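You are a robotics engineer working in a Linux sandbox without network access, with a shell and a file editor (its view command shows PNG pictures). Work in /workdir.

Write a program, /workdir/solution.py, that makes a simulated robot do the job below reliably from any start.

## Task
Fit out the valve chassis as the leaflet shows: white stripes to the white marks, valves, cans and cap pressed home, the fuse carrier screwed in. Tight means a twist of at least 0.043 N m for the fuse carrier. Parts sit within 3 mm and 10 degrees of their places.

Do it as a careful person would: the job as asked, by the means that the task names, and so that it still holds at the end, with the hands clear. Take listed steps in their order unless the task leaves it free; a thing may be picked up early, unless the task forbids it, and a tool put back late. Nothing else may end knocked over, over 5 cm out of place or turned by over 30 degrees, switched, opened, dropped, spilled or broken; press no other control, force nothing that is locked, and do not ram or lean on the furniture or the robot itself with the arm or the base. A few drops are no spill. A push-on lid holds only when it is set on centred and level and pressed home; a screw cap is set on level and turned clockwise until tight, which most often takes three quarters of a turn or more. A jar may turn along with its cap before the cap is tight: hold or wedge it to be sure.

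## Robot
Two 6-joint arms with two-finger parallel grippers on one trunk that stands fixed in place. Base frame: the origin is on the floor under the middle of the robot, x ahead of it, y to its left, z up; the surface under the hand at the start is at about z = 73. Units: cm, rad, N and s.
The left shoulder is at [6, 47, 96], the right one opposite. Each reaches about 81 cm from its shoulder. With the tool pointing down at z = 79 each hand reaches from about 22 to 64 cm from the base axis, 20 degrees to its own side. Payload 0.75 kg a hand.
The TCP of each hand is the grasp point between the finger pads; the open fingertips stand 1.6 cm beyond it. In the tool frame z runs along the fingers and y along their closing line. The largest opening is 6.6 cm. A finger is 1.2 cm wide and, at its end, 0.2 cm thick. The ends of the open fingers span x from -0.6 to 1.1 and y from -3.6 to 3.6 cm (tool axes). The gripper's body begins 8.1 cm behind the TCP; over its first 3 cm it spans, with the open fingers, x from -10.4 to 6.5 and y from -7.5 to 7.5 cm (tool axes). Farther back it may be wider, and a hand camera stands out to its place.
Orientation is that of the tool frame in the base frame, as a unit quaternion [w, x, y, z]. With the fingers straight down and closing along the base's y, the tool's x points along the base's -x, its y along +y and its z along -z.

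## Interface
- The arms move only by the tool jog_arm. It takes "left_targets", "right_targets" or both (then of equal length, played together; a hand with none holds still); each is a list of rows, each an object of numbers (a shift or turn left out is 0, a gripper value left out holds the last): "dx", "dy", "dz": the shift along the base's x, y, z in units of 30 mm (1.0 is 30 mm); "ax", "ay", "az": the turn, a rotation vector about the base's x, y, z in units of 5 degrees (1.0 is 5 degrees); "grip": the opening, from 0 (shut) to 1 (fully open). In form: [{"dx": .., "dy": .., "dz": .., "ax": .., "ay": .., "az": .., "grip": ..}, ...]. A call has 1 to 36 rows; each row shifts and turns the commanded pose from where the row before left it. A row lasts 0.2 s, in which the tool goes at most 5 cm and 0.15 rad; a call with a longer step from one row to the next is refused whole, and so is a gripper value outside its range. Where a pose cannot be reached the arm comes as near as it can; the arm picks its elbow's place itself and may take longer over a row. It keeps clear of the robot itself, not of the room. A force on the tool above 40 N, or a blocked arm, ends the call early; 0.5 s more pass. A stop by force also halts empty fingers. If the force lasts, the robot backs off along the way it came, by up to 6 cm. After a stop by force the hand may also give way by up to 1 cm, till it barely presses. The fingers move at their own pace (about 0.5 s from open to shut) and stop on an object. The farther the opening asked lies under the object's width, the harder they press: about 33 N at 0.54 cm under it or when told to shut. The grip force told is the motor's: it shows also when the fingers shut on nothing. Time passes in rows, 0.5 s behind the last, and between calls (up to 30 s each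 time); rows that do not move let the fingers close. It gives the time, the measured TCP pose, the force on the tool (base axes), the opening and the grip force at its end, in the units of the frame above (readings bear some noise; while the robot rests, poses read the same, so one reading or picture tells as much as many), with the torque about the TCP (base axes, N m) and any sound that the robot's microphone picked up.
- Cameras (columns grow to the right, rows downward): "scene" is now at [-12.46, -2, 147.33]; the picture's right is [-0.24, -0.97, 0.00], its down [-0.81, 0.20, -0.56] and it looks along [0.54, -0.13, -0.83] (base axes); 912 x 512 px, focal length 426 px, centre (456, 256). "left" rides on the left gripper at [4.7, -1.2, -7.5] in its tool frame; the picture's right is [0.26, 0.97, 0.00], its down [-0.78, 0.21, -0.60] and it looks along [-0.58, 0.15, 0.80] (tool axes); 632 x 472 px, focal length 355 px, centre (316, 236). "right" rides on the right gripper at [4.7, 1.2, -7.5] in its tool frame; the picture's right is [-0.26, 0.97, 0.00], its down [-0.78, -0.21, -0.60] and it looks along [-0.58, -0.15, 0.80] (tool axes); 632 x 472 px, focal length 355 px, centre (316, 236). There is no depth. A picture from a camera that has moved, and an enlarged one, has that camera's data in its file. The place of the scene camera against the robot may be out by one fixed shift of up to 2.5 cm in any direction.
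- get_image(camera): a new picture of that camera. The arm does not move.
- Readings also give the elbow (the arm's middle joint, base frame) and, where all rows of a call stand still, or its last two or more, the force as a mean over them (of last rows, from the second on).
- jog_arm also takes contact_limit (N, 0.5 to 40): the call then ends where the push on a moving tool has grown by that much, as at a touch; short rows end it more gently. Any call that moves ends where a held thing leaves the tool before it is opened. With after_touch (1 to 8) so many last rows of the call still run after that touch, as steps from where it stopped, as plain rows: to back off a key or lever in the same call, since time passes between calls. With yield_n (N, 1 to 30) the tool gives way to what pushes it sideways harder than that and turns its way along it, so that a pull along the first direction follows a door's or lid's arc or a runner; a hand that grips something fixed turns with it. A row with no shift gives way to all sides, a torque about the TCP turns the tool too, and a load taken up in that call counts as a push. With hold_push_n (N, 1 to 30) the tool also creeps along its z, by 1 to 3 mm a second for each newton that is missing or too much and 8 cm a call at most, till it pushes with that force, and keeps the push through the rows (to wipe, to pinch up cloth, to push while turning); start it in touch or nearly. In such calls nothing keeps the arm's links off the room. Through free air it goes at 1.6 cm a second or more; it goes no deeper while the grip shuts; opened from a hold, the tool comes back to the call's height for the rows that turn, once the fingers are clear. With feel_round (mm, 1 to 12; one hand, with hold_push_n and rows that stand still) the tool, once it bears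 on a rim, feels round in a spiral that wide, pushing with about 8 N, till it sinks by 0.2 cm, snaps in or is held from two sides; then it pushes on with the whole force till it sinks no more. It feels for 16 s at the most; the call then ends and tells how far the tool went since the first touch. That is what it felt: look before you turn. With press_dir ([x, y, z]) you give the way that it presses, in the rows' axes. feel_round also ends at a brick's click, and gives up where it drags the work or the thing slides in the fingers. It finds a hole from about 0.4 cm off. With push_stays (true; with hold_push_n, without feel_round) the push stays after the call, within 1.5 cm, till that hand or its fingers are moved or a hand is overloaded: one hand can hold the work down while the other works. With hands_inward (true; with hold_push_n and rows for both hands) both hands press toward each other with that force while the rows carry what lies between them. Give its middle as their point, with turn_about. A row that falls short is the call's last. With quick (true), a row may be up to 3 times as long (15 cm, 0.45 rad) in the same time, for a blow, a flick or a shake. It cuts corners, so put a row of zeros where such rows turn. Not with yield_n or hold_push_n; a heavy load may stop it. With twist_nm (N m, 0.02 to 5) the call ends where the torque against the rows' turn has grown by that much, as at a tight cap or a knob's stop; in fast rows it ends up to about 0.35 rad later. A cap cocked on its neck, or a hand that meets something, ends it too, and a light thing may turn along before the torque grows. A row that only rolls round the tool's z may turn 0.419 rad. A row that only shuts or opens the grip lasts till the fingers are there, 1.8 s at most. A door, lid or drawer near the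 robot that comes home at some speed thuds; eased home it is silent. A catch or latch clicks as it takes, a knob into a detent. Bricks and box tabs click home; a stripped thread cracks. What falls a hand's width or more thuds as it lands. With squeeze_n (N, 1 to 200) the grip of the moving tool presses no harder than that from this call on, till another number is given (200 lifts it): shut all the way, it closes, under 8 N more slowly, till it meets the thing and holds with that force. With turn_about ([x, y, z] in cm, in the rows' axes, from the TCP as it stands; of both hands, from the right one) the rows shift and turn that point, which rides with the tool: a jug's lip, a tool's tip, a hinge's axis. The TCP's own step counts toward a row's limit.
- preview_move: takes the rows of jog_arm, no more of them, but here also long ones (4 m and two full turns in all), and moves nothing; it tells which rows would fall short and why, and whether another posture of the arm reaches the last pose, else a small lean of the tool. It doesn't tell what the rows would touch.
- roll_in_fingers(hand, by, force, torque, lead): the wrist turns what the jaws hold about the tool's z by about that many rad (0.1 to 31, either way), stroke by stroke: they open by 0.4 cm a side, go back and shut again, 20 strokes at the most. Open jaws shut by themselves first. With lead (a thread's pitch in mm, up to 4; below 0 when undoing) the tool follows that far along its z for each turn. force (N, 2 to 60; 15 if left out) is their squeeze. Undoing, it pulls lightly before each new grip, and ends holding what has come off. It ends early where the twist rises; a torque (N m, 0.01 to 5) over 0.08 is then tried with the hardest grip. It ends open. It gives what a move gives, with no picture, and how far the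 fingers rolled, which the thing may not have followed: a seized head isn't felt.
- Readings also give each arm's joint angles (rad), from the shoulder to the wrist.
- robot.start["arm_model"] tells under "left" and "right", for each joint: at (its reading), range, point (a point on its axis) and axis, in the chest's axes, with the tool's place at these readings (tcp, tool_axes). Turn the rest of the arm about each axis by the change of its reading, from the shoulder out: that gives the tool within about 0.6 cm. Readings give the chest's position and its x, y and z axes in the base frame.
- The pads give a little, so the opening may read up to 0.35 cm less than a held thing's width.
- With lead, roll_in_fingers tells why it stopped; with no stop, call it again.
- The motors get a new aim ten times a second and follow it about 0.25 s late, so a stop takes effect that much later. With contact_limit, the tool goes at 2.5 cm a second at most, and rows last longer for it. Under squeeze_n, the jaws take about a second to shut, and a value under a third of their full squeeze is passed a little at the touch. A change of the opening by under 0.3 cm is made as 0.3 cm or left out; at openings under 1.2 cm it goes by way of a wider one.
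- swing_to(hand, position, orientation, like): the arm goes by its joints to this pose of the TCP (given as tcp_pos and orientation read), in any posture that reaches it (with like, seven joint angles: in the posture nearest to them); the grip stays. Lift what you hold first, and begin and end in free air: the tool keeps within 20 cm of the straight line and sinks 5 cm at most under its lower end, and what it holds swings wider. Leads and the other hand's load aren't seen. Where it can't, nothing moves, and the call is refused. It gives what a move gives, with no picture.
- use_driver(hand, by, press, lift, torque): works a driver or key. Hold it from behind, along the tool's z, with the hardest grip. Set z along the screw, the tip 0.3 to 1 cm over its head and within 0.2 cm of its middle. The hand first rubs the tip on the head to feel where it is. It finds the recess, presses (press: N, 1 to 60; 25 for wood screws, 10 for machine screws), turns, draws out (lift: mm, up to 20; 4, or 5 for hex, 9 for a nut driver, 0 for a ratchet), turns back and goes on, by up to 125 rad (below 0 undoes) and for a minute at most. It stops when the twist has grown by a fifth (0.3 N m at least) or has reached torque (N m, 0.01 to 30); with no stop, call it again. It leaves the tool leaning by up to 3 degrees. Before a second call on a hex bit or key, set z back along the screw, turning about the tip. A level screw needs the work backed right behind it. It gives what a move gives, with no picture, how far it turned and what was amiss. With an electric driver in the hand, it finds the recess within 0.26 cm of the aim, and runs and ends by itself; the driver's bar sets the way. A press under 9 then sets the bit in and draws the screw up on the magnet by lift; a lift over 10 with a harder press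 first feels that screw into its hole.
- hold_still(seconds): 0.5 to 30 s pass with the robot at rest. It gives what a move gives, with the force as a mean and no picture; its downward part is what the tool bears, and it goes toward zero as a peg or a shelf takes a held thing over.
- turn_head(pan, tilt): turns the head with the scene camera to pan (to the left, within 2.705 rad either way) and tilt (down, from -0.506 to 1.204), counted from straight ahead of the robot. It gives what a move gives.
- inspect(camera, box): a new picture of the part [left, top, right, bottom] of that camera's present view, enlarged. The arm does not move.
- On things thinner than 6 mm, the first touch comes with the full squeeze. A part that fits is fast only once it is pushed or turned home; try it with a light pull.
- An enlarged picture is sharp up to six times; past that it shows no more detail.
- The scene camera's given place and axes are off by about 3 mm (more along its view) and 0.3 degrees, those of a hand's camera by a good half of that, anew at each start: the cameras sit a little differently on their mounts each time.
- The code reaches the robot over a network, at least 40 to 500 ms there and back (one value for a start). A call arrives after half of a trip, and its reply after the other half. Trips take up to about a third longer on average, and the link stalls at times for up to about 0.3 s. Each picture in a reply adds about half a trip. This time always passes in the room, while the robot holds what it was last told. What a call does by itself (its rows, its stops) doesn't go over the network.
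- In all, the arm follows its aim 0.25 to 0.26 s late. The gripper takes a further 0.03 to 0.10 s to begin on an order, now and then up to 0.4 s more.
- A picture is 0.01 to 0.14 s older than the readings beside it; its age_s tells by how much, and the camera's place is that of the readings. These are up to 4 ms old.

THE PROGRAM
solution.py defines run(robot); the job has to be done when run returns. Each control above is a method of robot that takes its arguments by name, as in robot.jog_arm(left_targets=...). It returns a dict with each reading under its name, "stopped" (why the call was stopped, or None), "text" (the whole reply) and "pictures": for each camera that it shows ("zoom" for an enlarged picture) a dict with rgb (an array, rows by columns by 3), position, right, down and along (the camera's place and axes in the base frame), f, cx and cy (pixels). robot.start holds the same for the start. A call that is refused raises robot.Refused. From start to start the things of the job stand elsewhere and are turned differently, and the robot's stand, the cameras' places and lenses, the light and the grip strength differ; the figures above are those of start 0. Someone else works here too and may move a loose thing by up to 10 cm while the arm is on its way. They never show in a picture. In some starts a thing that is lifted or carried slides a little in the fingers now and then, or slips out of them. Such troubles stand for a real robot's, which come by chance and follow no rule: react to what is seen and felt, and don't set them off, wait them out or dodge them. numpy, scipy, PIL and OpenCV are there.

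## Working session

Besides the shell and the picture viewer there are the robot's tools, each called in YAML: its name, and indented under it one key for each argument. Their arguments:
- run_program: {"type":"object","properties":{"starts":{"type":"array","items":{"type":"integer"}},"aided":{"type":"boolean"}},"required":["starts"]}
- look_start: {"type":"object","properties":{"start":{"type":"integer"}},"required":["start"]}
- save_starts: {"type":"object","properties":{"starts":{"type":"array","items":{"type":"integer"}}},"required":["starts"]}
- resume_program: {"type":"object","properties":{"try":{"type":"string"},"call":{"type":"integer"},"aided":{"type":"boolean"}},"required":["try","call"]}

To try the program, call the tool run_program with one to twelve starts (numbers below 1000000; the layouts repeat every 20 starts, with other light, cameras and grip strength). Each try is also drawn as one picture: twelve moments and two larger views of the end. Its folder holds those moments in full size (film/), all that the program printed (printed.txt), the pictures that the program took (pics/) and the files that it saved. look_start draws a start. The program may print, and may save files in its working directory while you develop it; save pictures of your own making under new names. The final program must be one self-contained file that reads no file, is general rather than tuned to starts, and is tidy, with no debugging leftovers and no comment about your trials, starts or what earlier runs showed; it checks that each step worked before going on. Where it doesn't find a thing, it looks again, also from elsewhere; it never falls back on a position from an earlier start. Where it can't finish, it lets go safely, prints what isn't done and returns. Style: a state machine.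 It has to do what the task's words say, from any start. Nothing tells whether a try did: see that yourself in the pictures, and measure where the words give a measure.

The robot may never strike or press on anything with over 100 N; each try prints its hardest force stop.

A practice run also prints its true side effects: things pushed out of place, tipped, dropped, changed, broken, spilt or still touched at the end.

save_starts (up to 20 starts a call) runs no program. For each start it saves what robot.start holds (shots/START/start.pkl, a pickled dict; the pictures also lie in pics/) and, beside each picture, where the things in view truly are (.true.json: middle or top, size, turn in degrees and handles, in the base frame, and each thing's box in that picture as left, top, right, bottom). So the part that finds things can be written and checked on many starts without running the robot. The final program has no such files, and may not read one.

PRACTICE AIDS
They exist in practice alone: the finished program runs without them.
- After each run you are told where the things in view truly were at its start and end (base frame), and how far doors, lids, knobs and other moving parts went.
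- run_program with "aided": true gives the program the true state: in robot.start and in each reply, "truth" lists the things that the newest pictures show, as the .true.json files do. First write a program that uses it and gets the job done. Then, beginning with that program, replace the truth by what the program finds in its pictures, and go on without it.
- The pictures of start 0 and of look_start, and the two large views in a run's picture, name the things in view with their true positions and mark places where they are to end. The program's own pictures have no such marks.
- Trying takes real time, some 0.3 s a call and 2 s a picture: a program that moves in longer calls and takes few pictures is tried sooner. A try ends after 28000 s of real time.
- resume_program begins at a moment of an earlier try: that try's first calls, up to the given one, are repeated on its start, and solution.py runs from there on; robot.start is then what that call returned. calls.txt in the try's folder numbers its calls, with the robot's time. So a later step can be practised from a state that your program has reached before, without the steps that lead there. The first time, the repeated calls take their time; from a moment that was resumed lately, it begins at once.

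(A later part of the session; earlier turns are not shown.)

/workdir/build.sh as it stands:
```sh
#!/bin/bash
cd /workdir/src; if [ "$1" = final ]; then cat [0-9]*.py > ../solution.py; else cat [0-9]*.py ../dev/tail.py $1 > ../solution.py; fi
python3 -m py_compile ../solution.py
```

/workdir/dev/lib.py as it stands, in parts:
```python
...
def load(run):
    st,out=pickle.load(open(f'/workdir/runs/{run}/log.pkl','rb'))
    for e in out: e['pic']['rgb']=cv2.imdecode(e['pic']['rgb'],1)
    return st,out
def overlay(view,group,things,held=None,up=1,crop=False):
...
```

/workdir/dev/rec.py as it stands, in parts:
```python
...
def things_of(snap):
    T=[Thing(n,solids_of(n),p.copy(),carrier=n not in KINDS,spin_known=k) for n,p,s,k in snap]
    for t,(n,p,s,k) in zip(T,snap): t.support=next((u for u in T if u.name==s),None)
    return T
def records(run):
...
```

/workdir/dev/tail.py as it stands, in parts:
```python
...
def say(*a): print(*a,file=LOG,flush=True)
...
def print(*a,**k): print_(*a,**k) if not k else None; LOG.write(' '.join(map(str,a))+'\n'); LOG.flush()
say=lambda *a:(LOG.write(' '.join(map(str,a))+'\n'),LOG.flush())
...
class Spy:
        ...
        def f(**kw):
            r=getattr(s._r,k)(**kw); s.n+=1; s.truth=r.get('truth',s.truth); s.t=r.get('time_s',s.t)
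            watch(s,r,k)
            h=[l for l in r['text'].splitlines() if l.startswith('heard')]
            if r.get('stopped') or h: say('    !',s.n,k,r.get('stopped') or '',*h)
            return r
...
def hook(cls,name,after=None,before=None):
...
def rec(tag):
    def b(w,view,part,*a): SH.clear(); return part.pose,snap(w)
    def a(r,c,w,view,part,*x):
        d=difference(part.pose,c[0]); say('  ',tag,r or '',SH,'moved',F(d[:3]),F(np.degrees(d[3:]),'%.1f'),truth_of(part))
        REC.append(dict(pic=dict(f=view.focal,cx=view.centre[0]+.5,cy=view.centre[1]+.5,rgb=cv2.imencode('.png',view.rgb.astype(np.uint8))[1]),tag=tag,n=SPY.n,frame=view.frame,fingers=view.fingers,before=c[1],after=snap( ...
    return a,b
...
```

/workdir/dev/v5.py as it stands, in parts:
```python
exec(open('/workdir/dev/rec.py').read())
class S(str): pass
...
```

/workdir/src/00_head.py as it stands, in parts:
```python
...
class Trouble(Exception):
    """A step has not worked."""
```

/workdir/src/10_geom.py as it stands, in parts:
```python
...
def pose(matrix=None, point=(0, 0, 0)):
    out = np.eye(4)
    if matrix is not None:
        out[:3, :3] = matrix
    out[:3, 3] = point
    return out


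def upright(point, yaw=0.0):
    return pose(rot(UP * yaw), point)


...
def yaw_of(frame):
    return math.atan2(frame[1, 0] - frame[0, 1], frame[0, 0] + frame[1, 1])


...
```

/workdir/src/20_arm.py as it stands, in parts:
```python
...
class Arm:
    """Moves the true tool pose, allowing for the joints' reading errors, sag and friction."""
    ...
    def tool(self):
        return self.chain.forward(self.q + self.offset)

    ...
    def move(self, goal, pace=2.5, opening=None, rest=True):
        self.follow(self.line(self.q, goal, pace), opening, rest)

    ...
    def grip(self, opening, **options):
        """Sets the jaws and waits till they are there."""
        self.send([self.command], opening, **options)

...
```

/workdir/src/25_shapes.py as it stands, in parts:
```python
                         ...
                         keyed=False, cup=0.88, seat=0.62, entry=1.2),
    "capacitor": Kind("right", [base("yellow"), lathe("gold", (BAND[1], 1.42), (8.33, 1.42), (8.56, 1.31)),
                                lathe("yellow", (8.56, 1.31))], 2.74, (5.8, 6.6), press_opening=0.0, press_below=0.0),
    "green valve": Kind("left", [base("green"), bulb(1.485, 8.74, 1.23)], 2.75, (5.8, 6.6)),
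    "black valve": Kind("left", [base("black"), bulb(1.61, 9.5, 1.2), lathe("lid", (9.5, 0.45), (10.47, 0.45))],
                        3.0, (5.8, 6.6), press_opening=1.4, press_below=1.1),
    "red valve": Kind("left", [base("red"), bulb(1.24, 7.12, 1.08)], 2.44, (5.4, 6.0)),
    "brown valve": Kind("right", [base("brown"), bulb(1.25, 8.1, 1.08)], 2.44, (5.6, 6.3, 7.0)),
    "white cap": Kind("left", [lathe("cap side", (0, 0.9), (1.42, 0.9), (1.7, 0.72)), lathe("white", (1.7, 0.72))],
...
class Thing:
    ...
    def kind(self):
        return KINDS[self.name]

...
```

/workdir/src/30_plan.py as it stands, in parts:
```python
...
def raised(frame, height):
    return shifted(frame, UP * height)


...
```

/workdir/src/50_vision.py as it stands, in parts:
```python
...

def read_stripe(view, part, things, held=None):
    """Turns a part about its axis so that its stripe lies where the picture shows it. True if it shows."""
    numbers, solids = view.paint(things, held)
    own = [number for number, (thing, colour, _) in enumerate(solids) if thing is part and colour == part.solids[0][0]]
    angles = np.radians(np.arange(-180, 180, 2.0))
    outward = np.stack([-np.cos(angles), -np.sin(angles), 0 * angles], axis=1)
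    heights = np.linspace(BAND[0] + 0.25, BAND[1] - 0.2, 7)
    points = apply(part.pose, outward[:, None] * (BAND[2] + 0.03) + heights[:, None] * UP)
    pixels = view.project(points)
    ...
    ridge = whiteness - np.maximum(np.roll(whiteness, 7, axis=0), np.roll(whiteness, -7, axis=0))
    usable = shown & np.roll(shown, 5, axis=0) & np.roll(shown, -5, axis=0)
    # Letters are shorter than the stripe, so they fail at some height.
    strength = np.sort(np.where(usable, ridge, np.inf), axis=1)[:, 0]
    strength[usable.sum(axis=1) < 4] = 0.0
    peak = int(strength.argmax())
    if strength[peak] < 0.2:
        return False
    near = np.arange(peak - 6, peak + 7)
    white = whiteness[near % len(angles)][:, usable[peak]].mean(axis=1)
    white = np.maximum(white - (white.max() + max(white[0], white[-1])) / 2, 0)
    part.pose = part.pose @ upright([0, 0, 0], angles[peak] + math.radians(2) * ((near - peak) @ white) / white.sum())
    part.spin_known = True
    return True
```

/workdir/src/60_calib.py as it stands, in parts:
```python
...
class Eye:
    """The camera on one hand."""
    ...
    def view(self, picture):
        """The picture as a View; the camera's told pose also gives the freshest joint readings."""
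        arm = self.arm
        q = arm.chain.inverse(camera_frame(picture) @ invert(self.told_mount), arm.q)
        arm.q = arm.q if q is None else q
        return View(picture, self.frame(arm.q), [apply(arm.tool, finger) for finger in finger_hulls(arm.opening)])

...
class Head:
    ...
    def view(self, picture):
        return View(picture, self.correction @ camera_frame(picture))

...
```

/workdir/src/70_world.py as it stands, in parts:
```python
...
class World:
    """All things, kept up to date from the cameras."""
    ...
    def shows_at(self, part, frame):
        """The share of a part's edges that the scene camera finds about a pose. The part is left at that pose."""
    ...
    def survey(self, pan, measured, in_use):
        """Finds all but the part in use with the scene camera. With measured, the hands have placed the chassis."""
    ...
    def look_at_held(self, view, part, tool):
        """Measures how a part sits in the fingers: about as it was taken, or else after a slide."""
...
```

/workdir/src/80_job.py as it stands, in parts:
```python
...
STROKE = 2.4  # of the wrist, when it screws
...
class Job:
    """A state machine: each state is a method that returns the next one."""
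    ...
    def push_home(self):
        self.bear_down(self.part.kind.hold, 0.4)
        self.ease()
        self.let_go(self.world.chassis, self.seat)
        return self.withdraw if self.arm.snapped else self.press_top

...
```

```bash
cd /workdir && cat > dev/faults.py <<'EOF'
# ======== injected faults
SEEN={}
def once(k):
    SEEN[k]=SEEN.get(k,0)+1; return SEEN[k]
def slip(j,why):
    j.arm.grip(j.part.kind.width+.7); say('FAULT',why); raise Trouble('injected '+why)
def f_roll(a,x,**k):
    if x==STROKE and once('stroke')==3: say('FAULT stroke'); raise Trouble('injected stroke')
hook(Arm,'roll',before=f_roll)
def f_bring(j):
    if j.part.name in('capacitor','red valve','can') and once('bring'+j.part.name)==1: slip(j,'drop at lift')
hook(Job,'bring',before=f_bring)
def f_align(j):
    if j.part.name=='green valve' and once('green')==1: say('FAULT align'); raise Trouble('injected align')
hook(Job,'align',before=f_align)
def f_lower(j,g,fl):
    if j.part.name=='black valve' and once('black')==1:
        j.arm.move(raised(g,.9),pace=.3); slip(j,'drop in socket')
hook(Job,'lower',before=f_lower)
def f_press(j):
    if j.part.name=='can' and once('press')==2: say('FAULT press'); raise Trouble('injected press')
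hook(Job,'press_top',before=f_press)
def f_insert(j):
    if j.part.name=='brown valve': say('FAULT insert'); j.setbacks=max(j.setbacks,3); raise Trouble('injected insert')
hook(Job,'insert',before=f_insert)
patches_=patches
def patches(view,*a): return patches_(view,*a) if view.fingers else []
finish_=Job.finish
def finish(j):
    r=finish_(j); j.world.survey(0.0,True,None)
    for p in j.fitted.values(): j.world.shows_at(p,p.pose)
Job.finish=finish
EOF
./build.sh ../dev/faults.py
```

```text
(no output)
```

run_program:
  starts: [82,85,86,90]
  aided: true

```text
start 82: the program crashed; ended at 1127 s after 570 calls; force stops 0; side effects: none; picture: runs/024_start82/film.png
truly, at the start (base frame, cm): fuse carrier middle [50.5, -23.6, 75.3], turned 89.0 degrees; black valve middle [57.2, 15.6, 79.2], turned -110.0 degrees; green valve middle [54.5, 21.9, 78.4], turned -50.0 degrees; plug-in capacitor middle [57.0, -23.7, 78.3], turned -56.0 degrees; white top cap middle [53.2, 29.3, 73.8], turned 117.0 degrees; red valve middle [44.2, 16.7, 77.6], turned -70.0 degrees; red valve middle [47.9, 22.4, 77.6], turned -135.0 degrees; red valve middle [50.7, 16.2, 77.6], turned -85.0 degrees; screening can middle [43.7, -29.5, 77.7], turned 89.0 degrees; screening can middle [50.4, -29.6, 77.7], turned 89.0 degrees; screening can middle [57.1, -29.7, 77.7], turned 89.0 degrees; brown valve middle [44.0, -23.5, 78.1], turned -121.0 degrees; small valve stand middle [50.4, -26.6, 74.2], turned -91.0 degrees; valve chassis middle [52.3, -3.0, 76.7], turned -90.0 degrees; valve stand middle [50.9, 19.1, 74.2], turned -95.0 degrees
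truly, at the end (base frame, cm): fuse carrier middle [52.0, -9.6, 78.2], turned -101.0 degrees; black valve middle [56.5, 6.8, 81.8], turned -91.0 degrees; green valve middle [56.5, 0.6, 80.9], turned -90.0 degrees; plug-in capacitor middle [56.5, -5.6, 80.8], turned -90.0 degrees; white top cap middle [56.5, 6.8, 87.1], turned 98.0 degrees; red valve middle [48.3, -5.6, 80.1], turned -90.0 degrees; red valve middle [48.3, 0.6, 80.1], turned -90.0 degrees; red valve middle [48.3, 6.8, 80.1], turned -90.0 degrees; screening can middle [48.3, 6.8, 80.3], turned 114.0 degrees; screening can middle [48.3, 0.6, 80.4], turned 145.0 degrees; screening can middle [57.1, -29.7, 77.7], turned 89.0 degrees; brown valve middle [44.0, -23.5, 78.1], turned -121.0 degrees; scrap tray middle [51.8, 49.0, 74.2], turned -90.0 degrees; new winding middle [47.8, 61.0, 74.7], turned 90.0 degrees; small valve stand middle [50.4, -26.6, 74.2], turned -91.0 degrees; valve stand middle [50.9, 19.2, 74.2], turned -95.0 degrees
Setback: injected stroke.
Setback: injected drop at lift.
Setback: injected align.
Setback: injected drop in socket.
Setback: the black valve is not where it was.
Setback: the jaws missed the white cap.
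Setback: injected drop at lift.
Setback: injected drop at lift.
Setback: injected press.
Setback: the chassis was not found.
Setback: the chassis was not found.
Traceback (most recent call last):
  File "solution.py", line 1664, in run
    try: JOB.run()
         ~~~~~~~^^
  File "solution.py", line 1209, in run
    state = state()
  File "solution.py", line 1624, in g
    try: r=f(*a,**k)
           ~^^^^^^^^
  File "solution.py", line 1343, in survey
    world.survey(PANS[self.setbacks], self.calibrated, part)
    ~~~~~~~~~~~~^^^^^^^^^^^^^^^^^^^^^^^^^^^^^^^^^^^^^^^^^^^^
  File "solution.py", line 1117, in survey
    self.find_chassis(view, measured)
    ~~~~~~~~~~~~~~~~~^^^^^^^^^^^^^^^^
  File "solution.py", line 1025, in find_chassis
    share = self.find(view, group, starts, [14, 14, 0, 0, 0, 0.25], 5.0)
  File "solution.py", line 1624, in g
    try: r=f(*a,**k)
           ~^^^^^^^^
  File "solution.py", line 1007, in find
    results.append((search(view, group, things, pivot, spans, grain), group[0].pose))
                    ~~~~~~^^^^^^^^^^^^^^^^^^^^^^^^^^^^^^^^^^^^^^^^^^
  File "solution.py", line 756, in search
    trials = np.stack(np.meshgrid(*grid), axis=-1).reshape(-1, 6)
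                      ~~~~~~~~~~~^^^^^^^
numpy._core._exceptions._ArrayMemoryError: Unable to allocate 186. PiB for an array with shape (32831, 25887, 1, 1, 1, 30828165) and data type float64

start 85: the program crashed; ended at 1106 s after 624 calls; force stops 0; side effects: none; picture: runs/024_start85/film.png
truly, at the start (base frame, cm): fuse carrier middle [47.7, -22.8, 75.3], turned 89.0 degrees; black valve middle [49.9, 18.0, 79.2], turned -101.0 degrees; green valve middle [46.3, 23.8, 78.4], turned -41.0 degrees; plug-in capacitor middle [54.2, -22.9, 78.3], turned -56.0 degrees; white top cap middle [47.7, 32.2, 73.8], turned 59.0 degrees; red valve middle [36.9, 17.2, 77.6], turned -61.0 degrees; red valve middle [39.7, 23.4, 77.6], turned -126.0 degrees; red valve middle [43.4, 17.6, 77.6], turned -76.0 degrees; screening can middle [41.0, -28.8, 77.7], turned 89.0 degrees; screening can middle [47.7, -28.8, 77.7], turned 89.0 degrees; screening can middle [54.4, -28.9, 77.7], turned 89.0 degrees; brown valve middle [41.2, -22.8, 78.1], turned -121.0 degrees; small valve stand middle [47.7, -25.8, 74.2], turned -91.0 degrees; valve chassis middle [52.3, -3.0, 76.7], turned -90.0 degrees; valve stand middle [43.2, 20.6, 74.2], turned -86.0 degrees; leaflet middle [73.3, -6.4, 86.3], turned -87.0 degrees
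truly, at the end (base frame, cm): fuse carrier middle [52.1, -9.6, 78.2], turned 21.0 degrees; black valve middle [56.5, 6.8, 81.8], turned -91.0 degrees; green valve middle [56.5, 0.6, 80.9], turned -90.0 degrees; plug-in capacitor middle [56.5, -5.6, 80.8], turned -90.0 degrees; white top cap middle [56.5, 6.8, 87.1], turned 41.0 degrees; red valve middle [48.3, -5.6, 80.1], turned -90.0 degrees; red valve middle [48.3, 0.6, 80.1], turned -90.0 degrees; red valve middle [48.3, 6.8, 80.1], turned -89.0 degrees; screening can middle [48.3, 6.8, 80.3], turned 102.0 degrees; screening can middle [48.3, 0.6, 80.3], turned 145.0 degrees; screening can middle [48.3, -5.6, 80.3], turned 117.0 degrees; brown valve middle [41.4, -22.9, 78.1], turned -121.0 degrees; scrap tray middle [51.8, 49.0, 74.2], turned -90.0 degrees; small valve stand middle [47.8, -25.8, 74.2], turned -91.0 degrees; new winding middle [47.8, 61.0, 74.7], turned 90.0 degrees; valve stand middle [43.2, 20.5, 74.2], turned -87.0 degrees
Setback: injected stroke.
Setback: injected drop at lift.
Setback: injected align.
Setback: injected drop in socket.
Setback: injected drop at lift.
Setback: injected drop at lift.
Setback: injected press.
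Setback: injected insert.
Setback: injected insert.
Not fitted: brown valve.
Setback: the chassis was not found.
Not fitted: brown valve.
Traceback (most recent call last):
  File "solution.py", line 1664, in run
    try: JOB.run()
         ~~~~~~~^^
  File "solution.py", line 1209, in run
    state = state()
  File "solution.py", line 1699, in finish
    r=finish_(j); j.world.survey(0.0,True,None)
                  ~~~~~~~~~~~~~~^^^^^^^^^^^^^^^
  File "solution.py", line 1117, in survey
    self.find_chassis(view, measured)
    ~~~~~~~~~~~~~~~~~^^^^^^^^^^^^^^^^
  File "solution.py", line 1025, in find_chassis
    share = self.find(view, group, starts, [14, 14, 0, 0, 0, 0.25], 5.0)
  File "solution.py", line 1624, in g
    try: r=f(*a,**k)
           ~^^^^^^^^
  File "solution.py", line 1010, in find
    search(view, group, things, upright(group[0].place), [1.5, 1.5, 0, 0, 0, 0.15 * turning], 3.0)
    ~~~~~~^^^^^^^^^^^^^^^^^^^^^^^^^^^^^^^^^^^^^^^^^^^^^^^^^^^^^^^^^^^^^^^^^^^^^^^^^^^^^^^^^^^^^^^^
  File "solution.py", line 756, in search
    trials = np.stack(np.meshgrid(*grid), axis=-1).reshape(-1, 6)
                      ~~~~~~~~~~~^^^^^^^
numpy._core._exceptions._ArrayMemoryError: Unable to allocate 92.8 TiB for an array with shape (4699, 12437, 1, 1, 1, 218343) and data type float64

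start 86: the program crashed; ended at 785 s after 335 calls; force stops 0; side effects: none; picture: runs/024_start86/film.png
truly, at the start (base frame, cm): fuse carrier middle [57.1, -23.7, 75.3], turned 105.0 degrees; black valve middle [50.5, 17.3, 79.2], turned -111.0 degrees; green valve middle [47.9, 23.6, 78.4], turned -51.0 degrees; plug-in capacitor middle [63.3, -22.0, 78.3], turned -40.0 degrees; white top cap middle [50.8, 32.8, 73.8], turned 90.0 degrees; red valve middle [37.6, 18.6, 77.6], turned -71.0 degrees; red valve middle [41.4, 24.2, 77.6], turned -136.0 degrees; red valve middle [44.0, 17.9, 77.6], turned -86.0 degrees; screening can middle [52.2, -31.3, 77.7], turned 105.0 degrees; screening can middle [58.7, -29.5, 77.7], turned 105.0 degrees; screening can middle [65.1, -27.7, 77.7], turned 105.0 degrees; brown valve middle [50.8, -25.4, 78.1], turned -105.0 degrees; small valve stand middle [57.9, -26.6, 74.2], turned -75.0 degrees; valve stand middle [44.3, 20.9, 74.2], turned -96.0 degrees; valve chassis middle [52.3, -3.0, 76.7], turned -90.0 degrees
truly, at the end (base frame, cm): fuse carrier middle [52.1, -9.6, 78.2], turned -33.0 degrees; black valve middle [56.5, 6.8, 81.8], turned -89.0 degrees; green valve middle [56.5, 0.6, 80.9], turned -90.0 degrees; plug-in capacitor middle [56.5, -5.6, 80.8], turned -90.0 degrees; white top cap middle [56.5, 6.8, 87.1], turned 69.0 degrees; red valve middle [33.5, 12.3, 74.4], turned 84.0 degrees; red valve middle [41.5, 24.1, 77.6], turned -135.0 degrees; red valve middle [44.2, 17.9, 77.6], turned -85.0 degrees; screening can middle [52.2, -31.3, 77.7], turned 105.0 degrees; screening can middle [58.7, -29.5, 77.7], turned 105.0 degrees; screening can middle [65.1, -27.7, 77.7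], turned 105.0 degrees; brown valve middle [50.8, -25.4, 78.1], turned -105.0 degrees; scrap tray middle [51.8, 49.0, 74.2], turned -90.0 degrees; new winding middle [47.8, 61.0, 74.7], turned 90.0 degrees; valve stand middle [44.5, 20.9, 74.2], turned -95.0 degrees; small valve stand middle [57.9, -26.6, 74.2], turned -75.0 degrees
Setback: injected stroke.
Setback: injected drop at lift.
Setback: injected align.
Setback: injected drop in socket.
Setback: injected drop at lift.
Setback: the red valve is not where it was.
Setback: the red valve is not where it was.
Setback: the red valve is not where it was.
Setback: the red valve is not where it was.
Not fitted: red valve, red valve, red valve, can, can, can, brown valve.
Setback: the chassis was not found.
Not fitted: red valve, red valve, red valve, can, can, can, brown valve.
Setback: the chassis was not found.
Not fitted: red valve, red valve, red valve, can, can, can, brown valve.
Setback: the chassis was not found.
Not fitted: red valve, red valve, red valve, can, can, can, brown valve.
Traceback (most recent call last):
  File "solution.py", line 1664, in run
    try: JOB.run()
         ~~~~~~~^^
  File "solution.py", line 1209, in run
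    state = state()
  File "solution.py", line 1699, in finish
    r=finish_(j); j.world.survey(0.0,True,None)
                  ~~~~~~~~~~~~~~^^^^^^^^^^^^^^^
  File "solution.py", line 1117, in survey
    self.find_chassis(view, measured)
    ~~~~~~~~~~~~~~~~~^^^^^^^^^^^^^^^^
  File "solution.py", line 1025, in find_chassis
    share = self.find(view, group, starts, [14, 14, 0, 0, 0, 0.25], 5.0)
  File "solution.py", line 1624, in g
    try: r=f(*a,**k)
           ~^^^^^^^^
  File "solution.py", line 1007, in find
    results.append((search(view, group, things, pivot, spans, grain), group[0].pose))
                    ~~~~~~^^^^^^^^^^^^^^^^^^^^^^^^^^^^^^^^^^^^^^^^^^
  File "solution.py", line 755, in search
    grid.append(np.linspace(-span, span, 2 * count + 1) if count else [0.0])
                ~~~~~~~~~~~^^^^^^^^^^^^^^^^^^^^^^^^^^^^
numpy._core._exceptions._ArrayMemoryError: Unable to allocate 22.7 GiB for an array with shape (3047943209,) and data type float64

start 90: the program crashed; ended at 476 s after 221 calls; force stops 0; side effects: vc line is still touched; picture: runs/024_start90/film.png
truly, at the start (base frame, cm): fuse carrier middle [55.7, -25.0, 75.3], turned 83.0 degrees; black valve middle [64.2, 15.1, 79.2], turned -114.0 degrees; green valve middle [61.9, 21.5, 78.4], turned -54.0 degrees; plug-in capacitor middle [62.1, -25.8, 78.3], turned -62.0 degrees; white top cap middle [59.9, 31.2, 73.8], turned 71.0 degrees; red valve middle [51.3, 17.1, 77.6], turned -74.0 degrees; red valve middle [55.4, 22.5, 77.6], turned -139.0 degrees; red valve middle [57.8, 16.1, 77.6], turned -89.0 degrees; screening can middle [48.3, -30.2, 77.7], turned 83.0 degrees; screening can middle [55.0, -31.0, 77.7], turned 83.0 degrees; screening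 can middle [61.6, -31.7, 77.7], turned 83.0 degrees; brown valve middle [49.2, -24.3, 78.1], turned -127.0 degrees; new winding middle [47.8, 61.0, 74.7], turned 90.0 degrees; transformer frame middle [50.8, 78.0, 78.3], turned -90.0 degrees; burnt winding middle [57.8, 61.0, 74.7], turned 90.0 degrees; scrap tray middle [51.8, 49.0, 74.2], turned -90.0 degrees
truly, at the end (base frame, cm): fuse carrier middle [52.1, -9.6, 78.2], turned 4.0 degrees; black valve middle [56.3, 6.6, 84.9], turned -90.0 degrees; green valve middle [56.5, 0.6, 80.9], turned -91.0 degrees; plug-in capacitor middle [56.5, -5.6, 80.8], turned -90.0 degrees; white top cap middle [59.9, 31.2, 73.8], turned 71.0 degrees; red valve middle [51.3, 17.1, 77.6], turned -74.0 degrees; red valve middle [55.4, 22.5, 77.6], turned -139.0 degrees; red valve middle [57.8, 16.1, 77.6], turned -89.0 degrees; screening can middle [48.3, -30.2, 77.7], turned 83.0 degrees; screening can middle [55.0, -31.0, 77.7], turned 83.0 degrees; screening can middle [61.6, -31.7, 77.7], turned 83.0 degrees; brown valve middle [49.2, -24.3, 78.1], turned -127.0 degrees; valve chassis middle [52.3, -3.0, 76.7], turned -90.0 degrees; valve stand middle [58.2, 19.1, 74.2], turned -99.0 degrees; leaflet middle [81.2, 7.2, 86.3], turned -86.0 degrees; small valve stand middle [55.3, -28.0, 74.2], turned -97.0 degrees
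Setback: injected stroke.
Setback: injected drop at lift.
Setback: injected align.
solution.py:861: RuntimeWarning: invalid value encountered in scalar divide
  part.pose = part.pose @ upright([0, 0, 0], angles[peak] + math.radians(2) * ((near - peak) @ white) / white.sum())
  r = _umath_linalg.det(a, signature=signature)
Traceback (most recent call last):
  File "solution.py", line 1664, in run
    try: JOB.run()
         ~~~~~~~^^
  File "solution.py", line 1209, in run
    state = state()
  File "solution.py", line 1624, in g
    try: r=f(*a,**k)
           ~^^^^^^^^
  File "solution.py", line 1624, in g
    try: r=f(*a,**k)
           ~^^^^^^^^
  File "solution.py", line 1444, in align
    self.world.look_at_held(view, part, arm.tool)
    ~~~~~~~~~~~~~~~~~~~~~~~^^^^^^^^^^^^^^^^^^^^^^
  File "solution.py", line 1628, in g
    if after: after(r,c,*a,**k)
              ~~~~~^^^^^^^^^^^^
  File "solution.py", line 1644, in a
    d=difference(part.pose,c[0]); say('  ',tag,r or '',SH,'moved',F(d[:3]),F(np.degrees(d[3:]),'%.1f'),truth_of(part))
  File "solution.py", line 61, in difference
    return np.r_[goal[:3, 3] - frame[:3, 3], rot_log(goal[:3, :3] @ frame[:3, :3].T)]
                                             ~~~~~~~^^^^^^^^^^^^^^^^^^^^^^^^^^^^^^^^
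  File "solution.py", line 28, in rot_log
    return Rotation.from_matrix(matrix).as_rotvec()
           ~~~~~~~~~~~~~~~~~~~~^^^^^^^^
  File "scipy/spatial/transform/_rotation.pyx", line 1159, in scipy.spatial.transform._rotation.Rotation.from_matrix
numpy.linalg.LinAlgError: SVD did not converge
```

```bash
cd /workdir; for s in 82 85 86 90; do echo "== $s"; grep -E "shows|FAULT|Setback|MOVED|^seek|^revisit|^put_back|^finish|find white|find can" runs/024_start$s/log.txt | cut -c1-110 | uniq | head -48; done; ls runs/024_start90/pics | tail -3; tail -8 runs/024_start90/log.txt
```

```text
== 82
FAULT stroke
Setback: injected stroke.
revisit fuse carrier #89 t=197 [33.80 -42.10 97.74] F [-1 -0 0] op 3.0
FAULT drop at lift
Setback: injected drop at lift.
   shows capacitor [56.02 -5.78 76.53] 0.09
   shows capacitor [56.50 -23.84 74.00] 0.92
FAULT align
Setback: injected align.
FAULT drop in socket
Setback: injected drop in socket.
   shows black valve [56.09 6.61 76.53] 0.53
   shows black valve [56.82 15.40 74.00] 0.09
Setback: the black valve is not where it was.
   shows black valve [55.99 6.59 76.53] 0.59
   shows black valve [56.70 15.33 74.00] 0.21
revisit black valve #253 t=540 [33.94 42.00 97.90] F [0 -0 2] op 4.53
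seek white cap #269 t=576 [56.46 6.38 89.35] F [1 -1 0] op 1.43
   find white cap 0.59 [52.87 29.09 73.00] -0
Setback: the jaws missed the white cap.
    MOVED white top cap [53.2, 29.3, 73.8] 117.0 -> [62.9, 28.9, 73.8] 119.0
   shows white cap [56.10 6.61 86.24] 0.30
seek white cap #289 t=609 [33.77 41.99 97.66] F [-1 -0 0] op 2.59
   find white cap 0.73 [62.51 28.66 73.00] -0
FAULT drop at lift
Setback: injected drop at lift.
   shows red valve [47.83 -5.74 76.53] 0.19
   shows red valve [43.86 16.57 74.00] 0.83
FAULT drop at lift
Setback: injected drop at lift.
   shows can [47.92 6.66 76.42] 0.26
   shows can [43.16 -29.57 73.80] 0.72
FAULT press
Setback: injected press.
Setback: the chassis was not found.
== 85
FAULT stroke
Setback: injected stroke.
revisit fuse carrier #86 t=173 [33.89 -41.99 97.99] F [-0 0 2] op 3.09
FAULT drop at lift
Setback: injected drop at lift.
   shows capacitor [56.88 -5.40 76.53] 0.26
   shows capacitor [54.75 -22.70 74.00] 0.90
FAULT align
Setback: injected align.
FAULT drop in socket
Setback: injected drop in socket.
   shows black valve [56.82 7.00 76.53] 0.62
   shows black valve [50.22 18.12 74.00] 0.13
revisit black valve #234 t=449 [33.97 42.12 97.97] F [1 -0 2] op 3.75
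seek white cap #249 t=478 [56.94 7.05 89.49] F [-2 1 -2] op 1.46
   find white cap 0.59 [47.82 32.36 73.00] 0
FAULT drop at lift
Setback: injected drop at lift.
   shows red valve [48.68 -5.44 76.53] 0.16
   shows red valve [37.23 17.32 74.00] 0.90
FAULT drop at lift
Setback: injected drop at lift.
   shows can [48.63 6.95 76.42] 0.31
   shows can [41.50 -28.62 73.80] 0.75
FAULT press
Setback: injected press.
revisit can #503 t=901 [33.74 -41.98 97.70] F [-2 -1 -2] op 4.35
FAULT insert
Setback: injected insert.
FAULT insert
Setback: injected insert.
finish brown valve #600 t=1066 [48.72 -11.93 84.88] F [0 -0 -2] op 2.45
put_back brown valve #602 t=1071 [48.53 -12.09 95.00] F [1 1 -1] op 2.45
Setback: the chassis was not found.
finish brown valve #623 t=1104 [33.96 -42.07 98.00] F [-0 -0 1] op 3.43
put_back brown valve #623 t=1104 [33.96 -42.07 98.00] F [-0 -0 1] op 3.43
== 86
FAULT stroke
Setback: injected stroke.
revisit fuse carrier #84 t=209 [33.65 -41.99 97.57] F [-2 -1 -1] op 3.07
FAULT drop at lift
Setback: injected drop at lift.
   shows capacitor [56.82 -5.93 76.53] 0.10
   shows capacitor [63.65 -22.25 74.00] 0.93
FAULT align
Setback: injected align.
FAULT drop in socket
Setback: injected drop in socket.
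   shows black valve [56.81 6.47 76.53] 0.71
   shows black valve [50.88 16.94 74.00] 0.11
revisit black valve #226 t=541 [33.99 41.91 97.94] F [0 -1 0] op 3.75
seek white cap #244 t=584 [57.00 6.44 89.46] F [1 -2 -1] op 1.43
   find white cap 0.67 [51.15 32.56 73.00] -0
FAULT drop at lift
Setback: injected drop at lift.
   shows red valve [48.63 -5.95 76.53] 0.23
   shows red valve [38.07 18.11 74.00] 0.10
Setback: the red valve is not where it was.
   shows red valve [48.61 -5.85 76.53] 0.26
   shows red valve [38.06 18.19 74.00] 0.13
Setback: the red valve is not where it was.
   shows red valve [48.61 -6.02 76.53] 0.22
   shows red valve [38.05 18.05 74.00] 0.11
Setback: the red valve is not where it was.
   shows red valve [48.62 -5.94 76.53] 0.19
   shows red valve [38.07 18.12 74.00] 0.11
Setback: the red valve is not where it was.
finish red valve #325 t=764 [34.21 16.82 86.45] F [0 -0 1] op 3.94
put_back red valve #327 t=770 [34.32 16.69 94.99] F [1 -1 0] op 3.94
Setback: the chassis was not found.
finish red valve #332 t=779 [33.87 42.11 97.90] F [1 -0 1] op 3.94
put_back red valve #332 t=779 [33.87 42.11 97.90] F [1 -0 1] op 3.94
Setback: the chassis was not found.
finish red valve #333 t=779 [33.87 42.11 97.90] F [1 -0 1] op 3.94
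put_back red valve #333 t=779 [33.87 42.11 97.90] F [1 -0 1] op 3.94
Setback: the chassis was not found.
finish red valve #334 t=779 [33.87 42.11 97.90] F [1 -0 1] op 3.94
put_back red valve #334 t=779 [33.87 42.11 97.90] F [1 -0 1] op 3.94
== 90
FAULT stroke
Setback: injected stroke.
revisit fuse carrier #86 t=191 [33.94 -41.97 97.98] F [0 -0 0] op 3.0
FAULT drop at lift
Setback: injected drop at lift.
   shows capacitor [56.47 -5.24 76.53] 0.08
   shows capacitor [62.10 -25.34 74.00] 0.89
FAULT align
Setback: injected align.
250_left.png
259_left.json
259_left.png
   close  [0.79, 0.76] moved [-0.08 0.05 -0.10] [-0.0 0.0 0.1] est-true [-0.10 0.14 -0.02] yaw 1 tilt 0.0/0
take black valve #212 t=457 [61.70 18.30 87.28] F [-1 0 -1] op 4.48
   settle 2 [0.02 0.08 -0.08] [-3 1 -0]
align black valve #220 t=475 [56.09 7.03 86.22] F [-1 2 -2] op 3.02
right 7 [0.20 0.27 -0.47 0.55 -0.06 3.57] [0.07 0.01 0.01] [-3 -34 -25 -0 -5 -7 3 -6 -3 3 9 1]
left 7 [0.62 0.24 -0.04 -2.96 1.06 2.16] [-0.03 0.21 -0.01] [-3 -37 -27 -3 -7 -4 4 -5 -14 6 7 2]
cal [0.2 0.3 0.3 0.3 0.3 0.5 0.5 0.5 0.5 0.5 0.5 0.6 0.6 0.6]
END 9 left; chassis [52.22 -2.67 76.38] calls 221 t 475.4 cpu 39
```

View /workdir/runs/024_start90/pics/259_left.png

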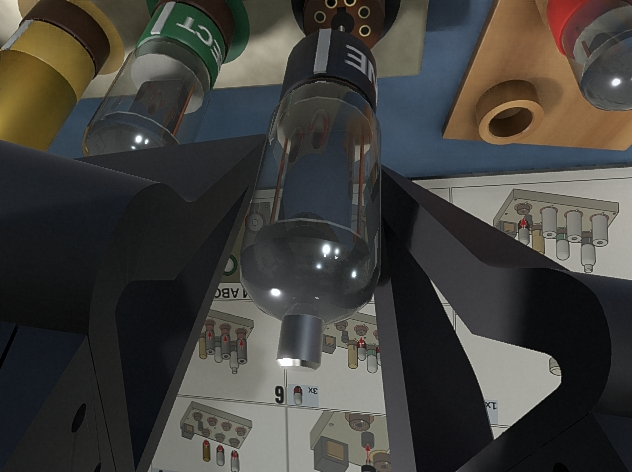

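```bash
cd /workdir && cat > dev/s1.py <<'EOF'
exec(open('/workdir/dev/rec.py').read())
run='024_start90'; R=records(run); r=R[-1]; T=things_of(r['after']); part=T[r['part']]
def pic(f):
    j=json.load(open(f[:-3]+'json')); j['rgb']=cv2.imread(f)[...,::-1]; return j
class Rb: start=pickle.load(open('/workdir/shots/10/start.pkl','rb'))
arm=Arm(Rb,'left'); eye=Eye(arm); arm.offset=np.radians([0.62,0.24,-0.04,-2.96,1.06,2.16]); eye.error[:3]=[-.03,.21,-.01]; arm.opening=3.02
v=eye.view(pic(f'/workdir/runs/{run}/pics/259_left.png')); print(arm.tool[:3,3])
w=World(None); w.things=T; ch=T[0]; part.pose=ch.pose@upright([4.2,9.8,3.06]); part.support=None
src=open('/workdir/src/50_vision.py').read(); src=src[src.index('def read_stripe'):].replace("    near = np","    print(peak,strength[peak-10:peak+11],usable[peak]); print(whiteness[peak-14:peak+20].T); print(strength.round(1)[strength!=0])\n    near = np"); exec(src)
w.look_at_held(v,part,arm.tool); print(math.degrees(yaw_of(part.pose)))
cv2.imwrite('/tmp/o.png',overlay(v,[part],T,part,2,True))
EOF
python3 dev/s1.py
```

```text
[56.21  7.18 86.22]
87 [-1.12 -1.06 -1.06 -1.07 -1.04 -1.03 -0.93 -0.93 -1.02 -1.1   0.81  0.78  0.76  0.73  0.71  0.74  0.58 -1.05 -0.85 -0.82 -0.83] [ True  True  True  True  True  True  True]
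[[3.95 3.96 3.95 3.97 3.98 3.98 3.95 3.95 3.91 3.94 3.96 3.95 3.95 3.85 4.76 4.73 4.73 4.73 4.74 4.75 4.75 3.87 3.91 3.94 3.95 3.98 4.01 4.01 4.03 4.1  4.1  4.09 4.07
  4.1 ]
 [3.91 3.9  3.93 3.95 3.91 3.92 3.94 3.9  3.89 3.93 3.91 3.93 3.9  4.04 4.81 4.74 4.74 4.72 4.74 4.74 4.77 3.76 3.89 3.92 3.96 3.98 4.01 4.04 4.04 4.06 4.1  4.11 4.13
  4.15]
 [4.38 4.5  4.65 4.47 4.25 3.93 3.91 3.87 3.89 3.94 3.93 3.92 3.84 3.96 4.76 4.74 4.73 4.73 4.74 4.75 4.74 3.87 3.93 3.95 3.97 3.98 3.99 3.98 4.02 4.04 4.09 4.08 4.11
  4.1 ]
 [4.93 4.89 4.9  4.49 3.83 3.87 3.9  3.86 3.86 3.87 3.89 3.89 3.88 3.78 4.73 4.74 4.74 4.74 4.73 4.74 4.59 3.79 3.93 3.98 4.01 4.02 3.97 4.01 4.01 4.05 4.07 4.08 4.08
  4.1 ]
 [4.02 3.97 3.87 3.81 3.85 3.81 3.83 3.84 3.85 3.87 3.85 3.84 3.83 3.99 4.8  4.73 4.73 4.77 4.75 4.78 4.71 3.81 3.95 3.97 4.01 4.02 3.98 4.01 4.04 4.05 4.08 4.08 4.08
  4.09]
 [3.86 3.81 3.82 3.85 3.87 3.88 3.89 3.85 3.83 3.85 3.85 3.87 3.83 3.77 4.83 4.78 4.76 4.77 4.79 4.8  4.78 3.86 3.96 4.   3.98 4.01 3.99 4.01 4.04 4.03 4.03 4.03 4.04
  4.04]
 [3.83 3.83 3.83 3.83 3.81 3.85 3.87 3.84 3.84 3.9  3.87 3.85 3.81 3.7  4.77 4.79 4.77 4.8  4.78 4.83 4.8  3.85 3.96 3.95 3.97 3.97 3.97 4.03 4.04 4.04 4.02 4.05 4.04
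  4.03]]
[-1.  -0.8 -0.5 -0.3 -0.3 -0.3 -0.9 -0.7 -0.4 -0.1 -0.1 -0.1 -0.5 -0.2 -0.3 -0.8 -1.  -0.9 -0.8 -0.3 -0.5 -1.1 -1.1 -1.1 -1.1 -1.  -1.  -0.9 -0.9 -1.  -1.1  0.8  0.8
  0.8  0.7  0.7  0.7  0.6 -1.  -0.8 -0.8 -0.8 -0.8 -0.9 -0.8 -0.1 -0.1 -0.  -0.1 -0.  -0.2 -0.3 -0.3 -0.3 -0.6 -0.6 -0.9]
-2.233040911618824
```

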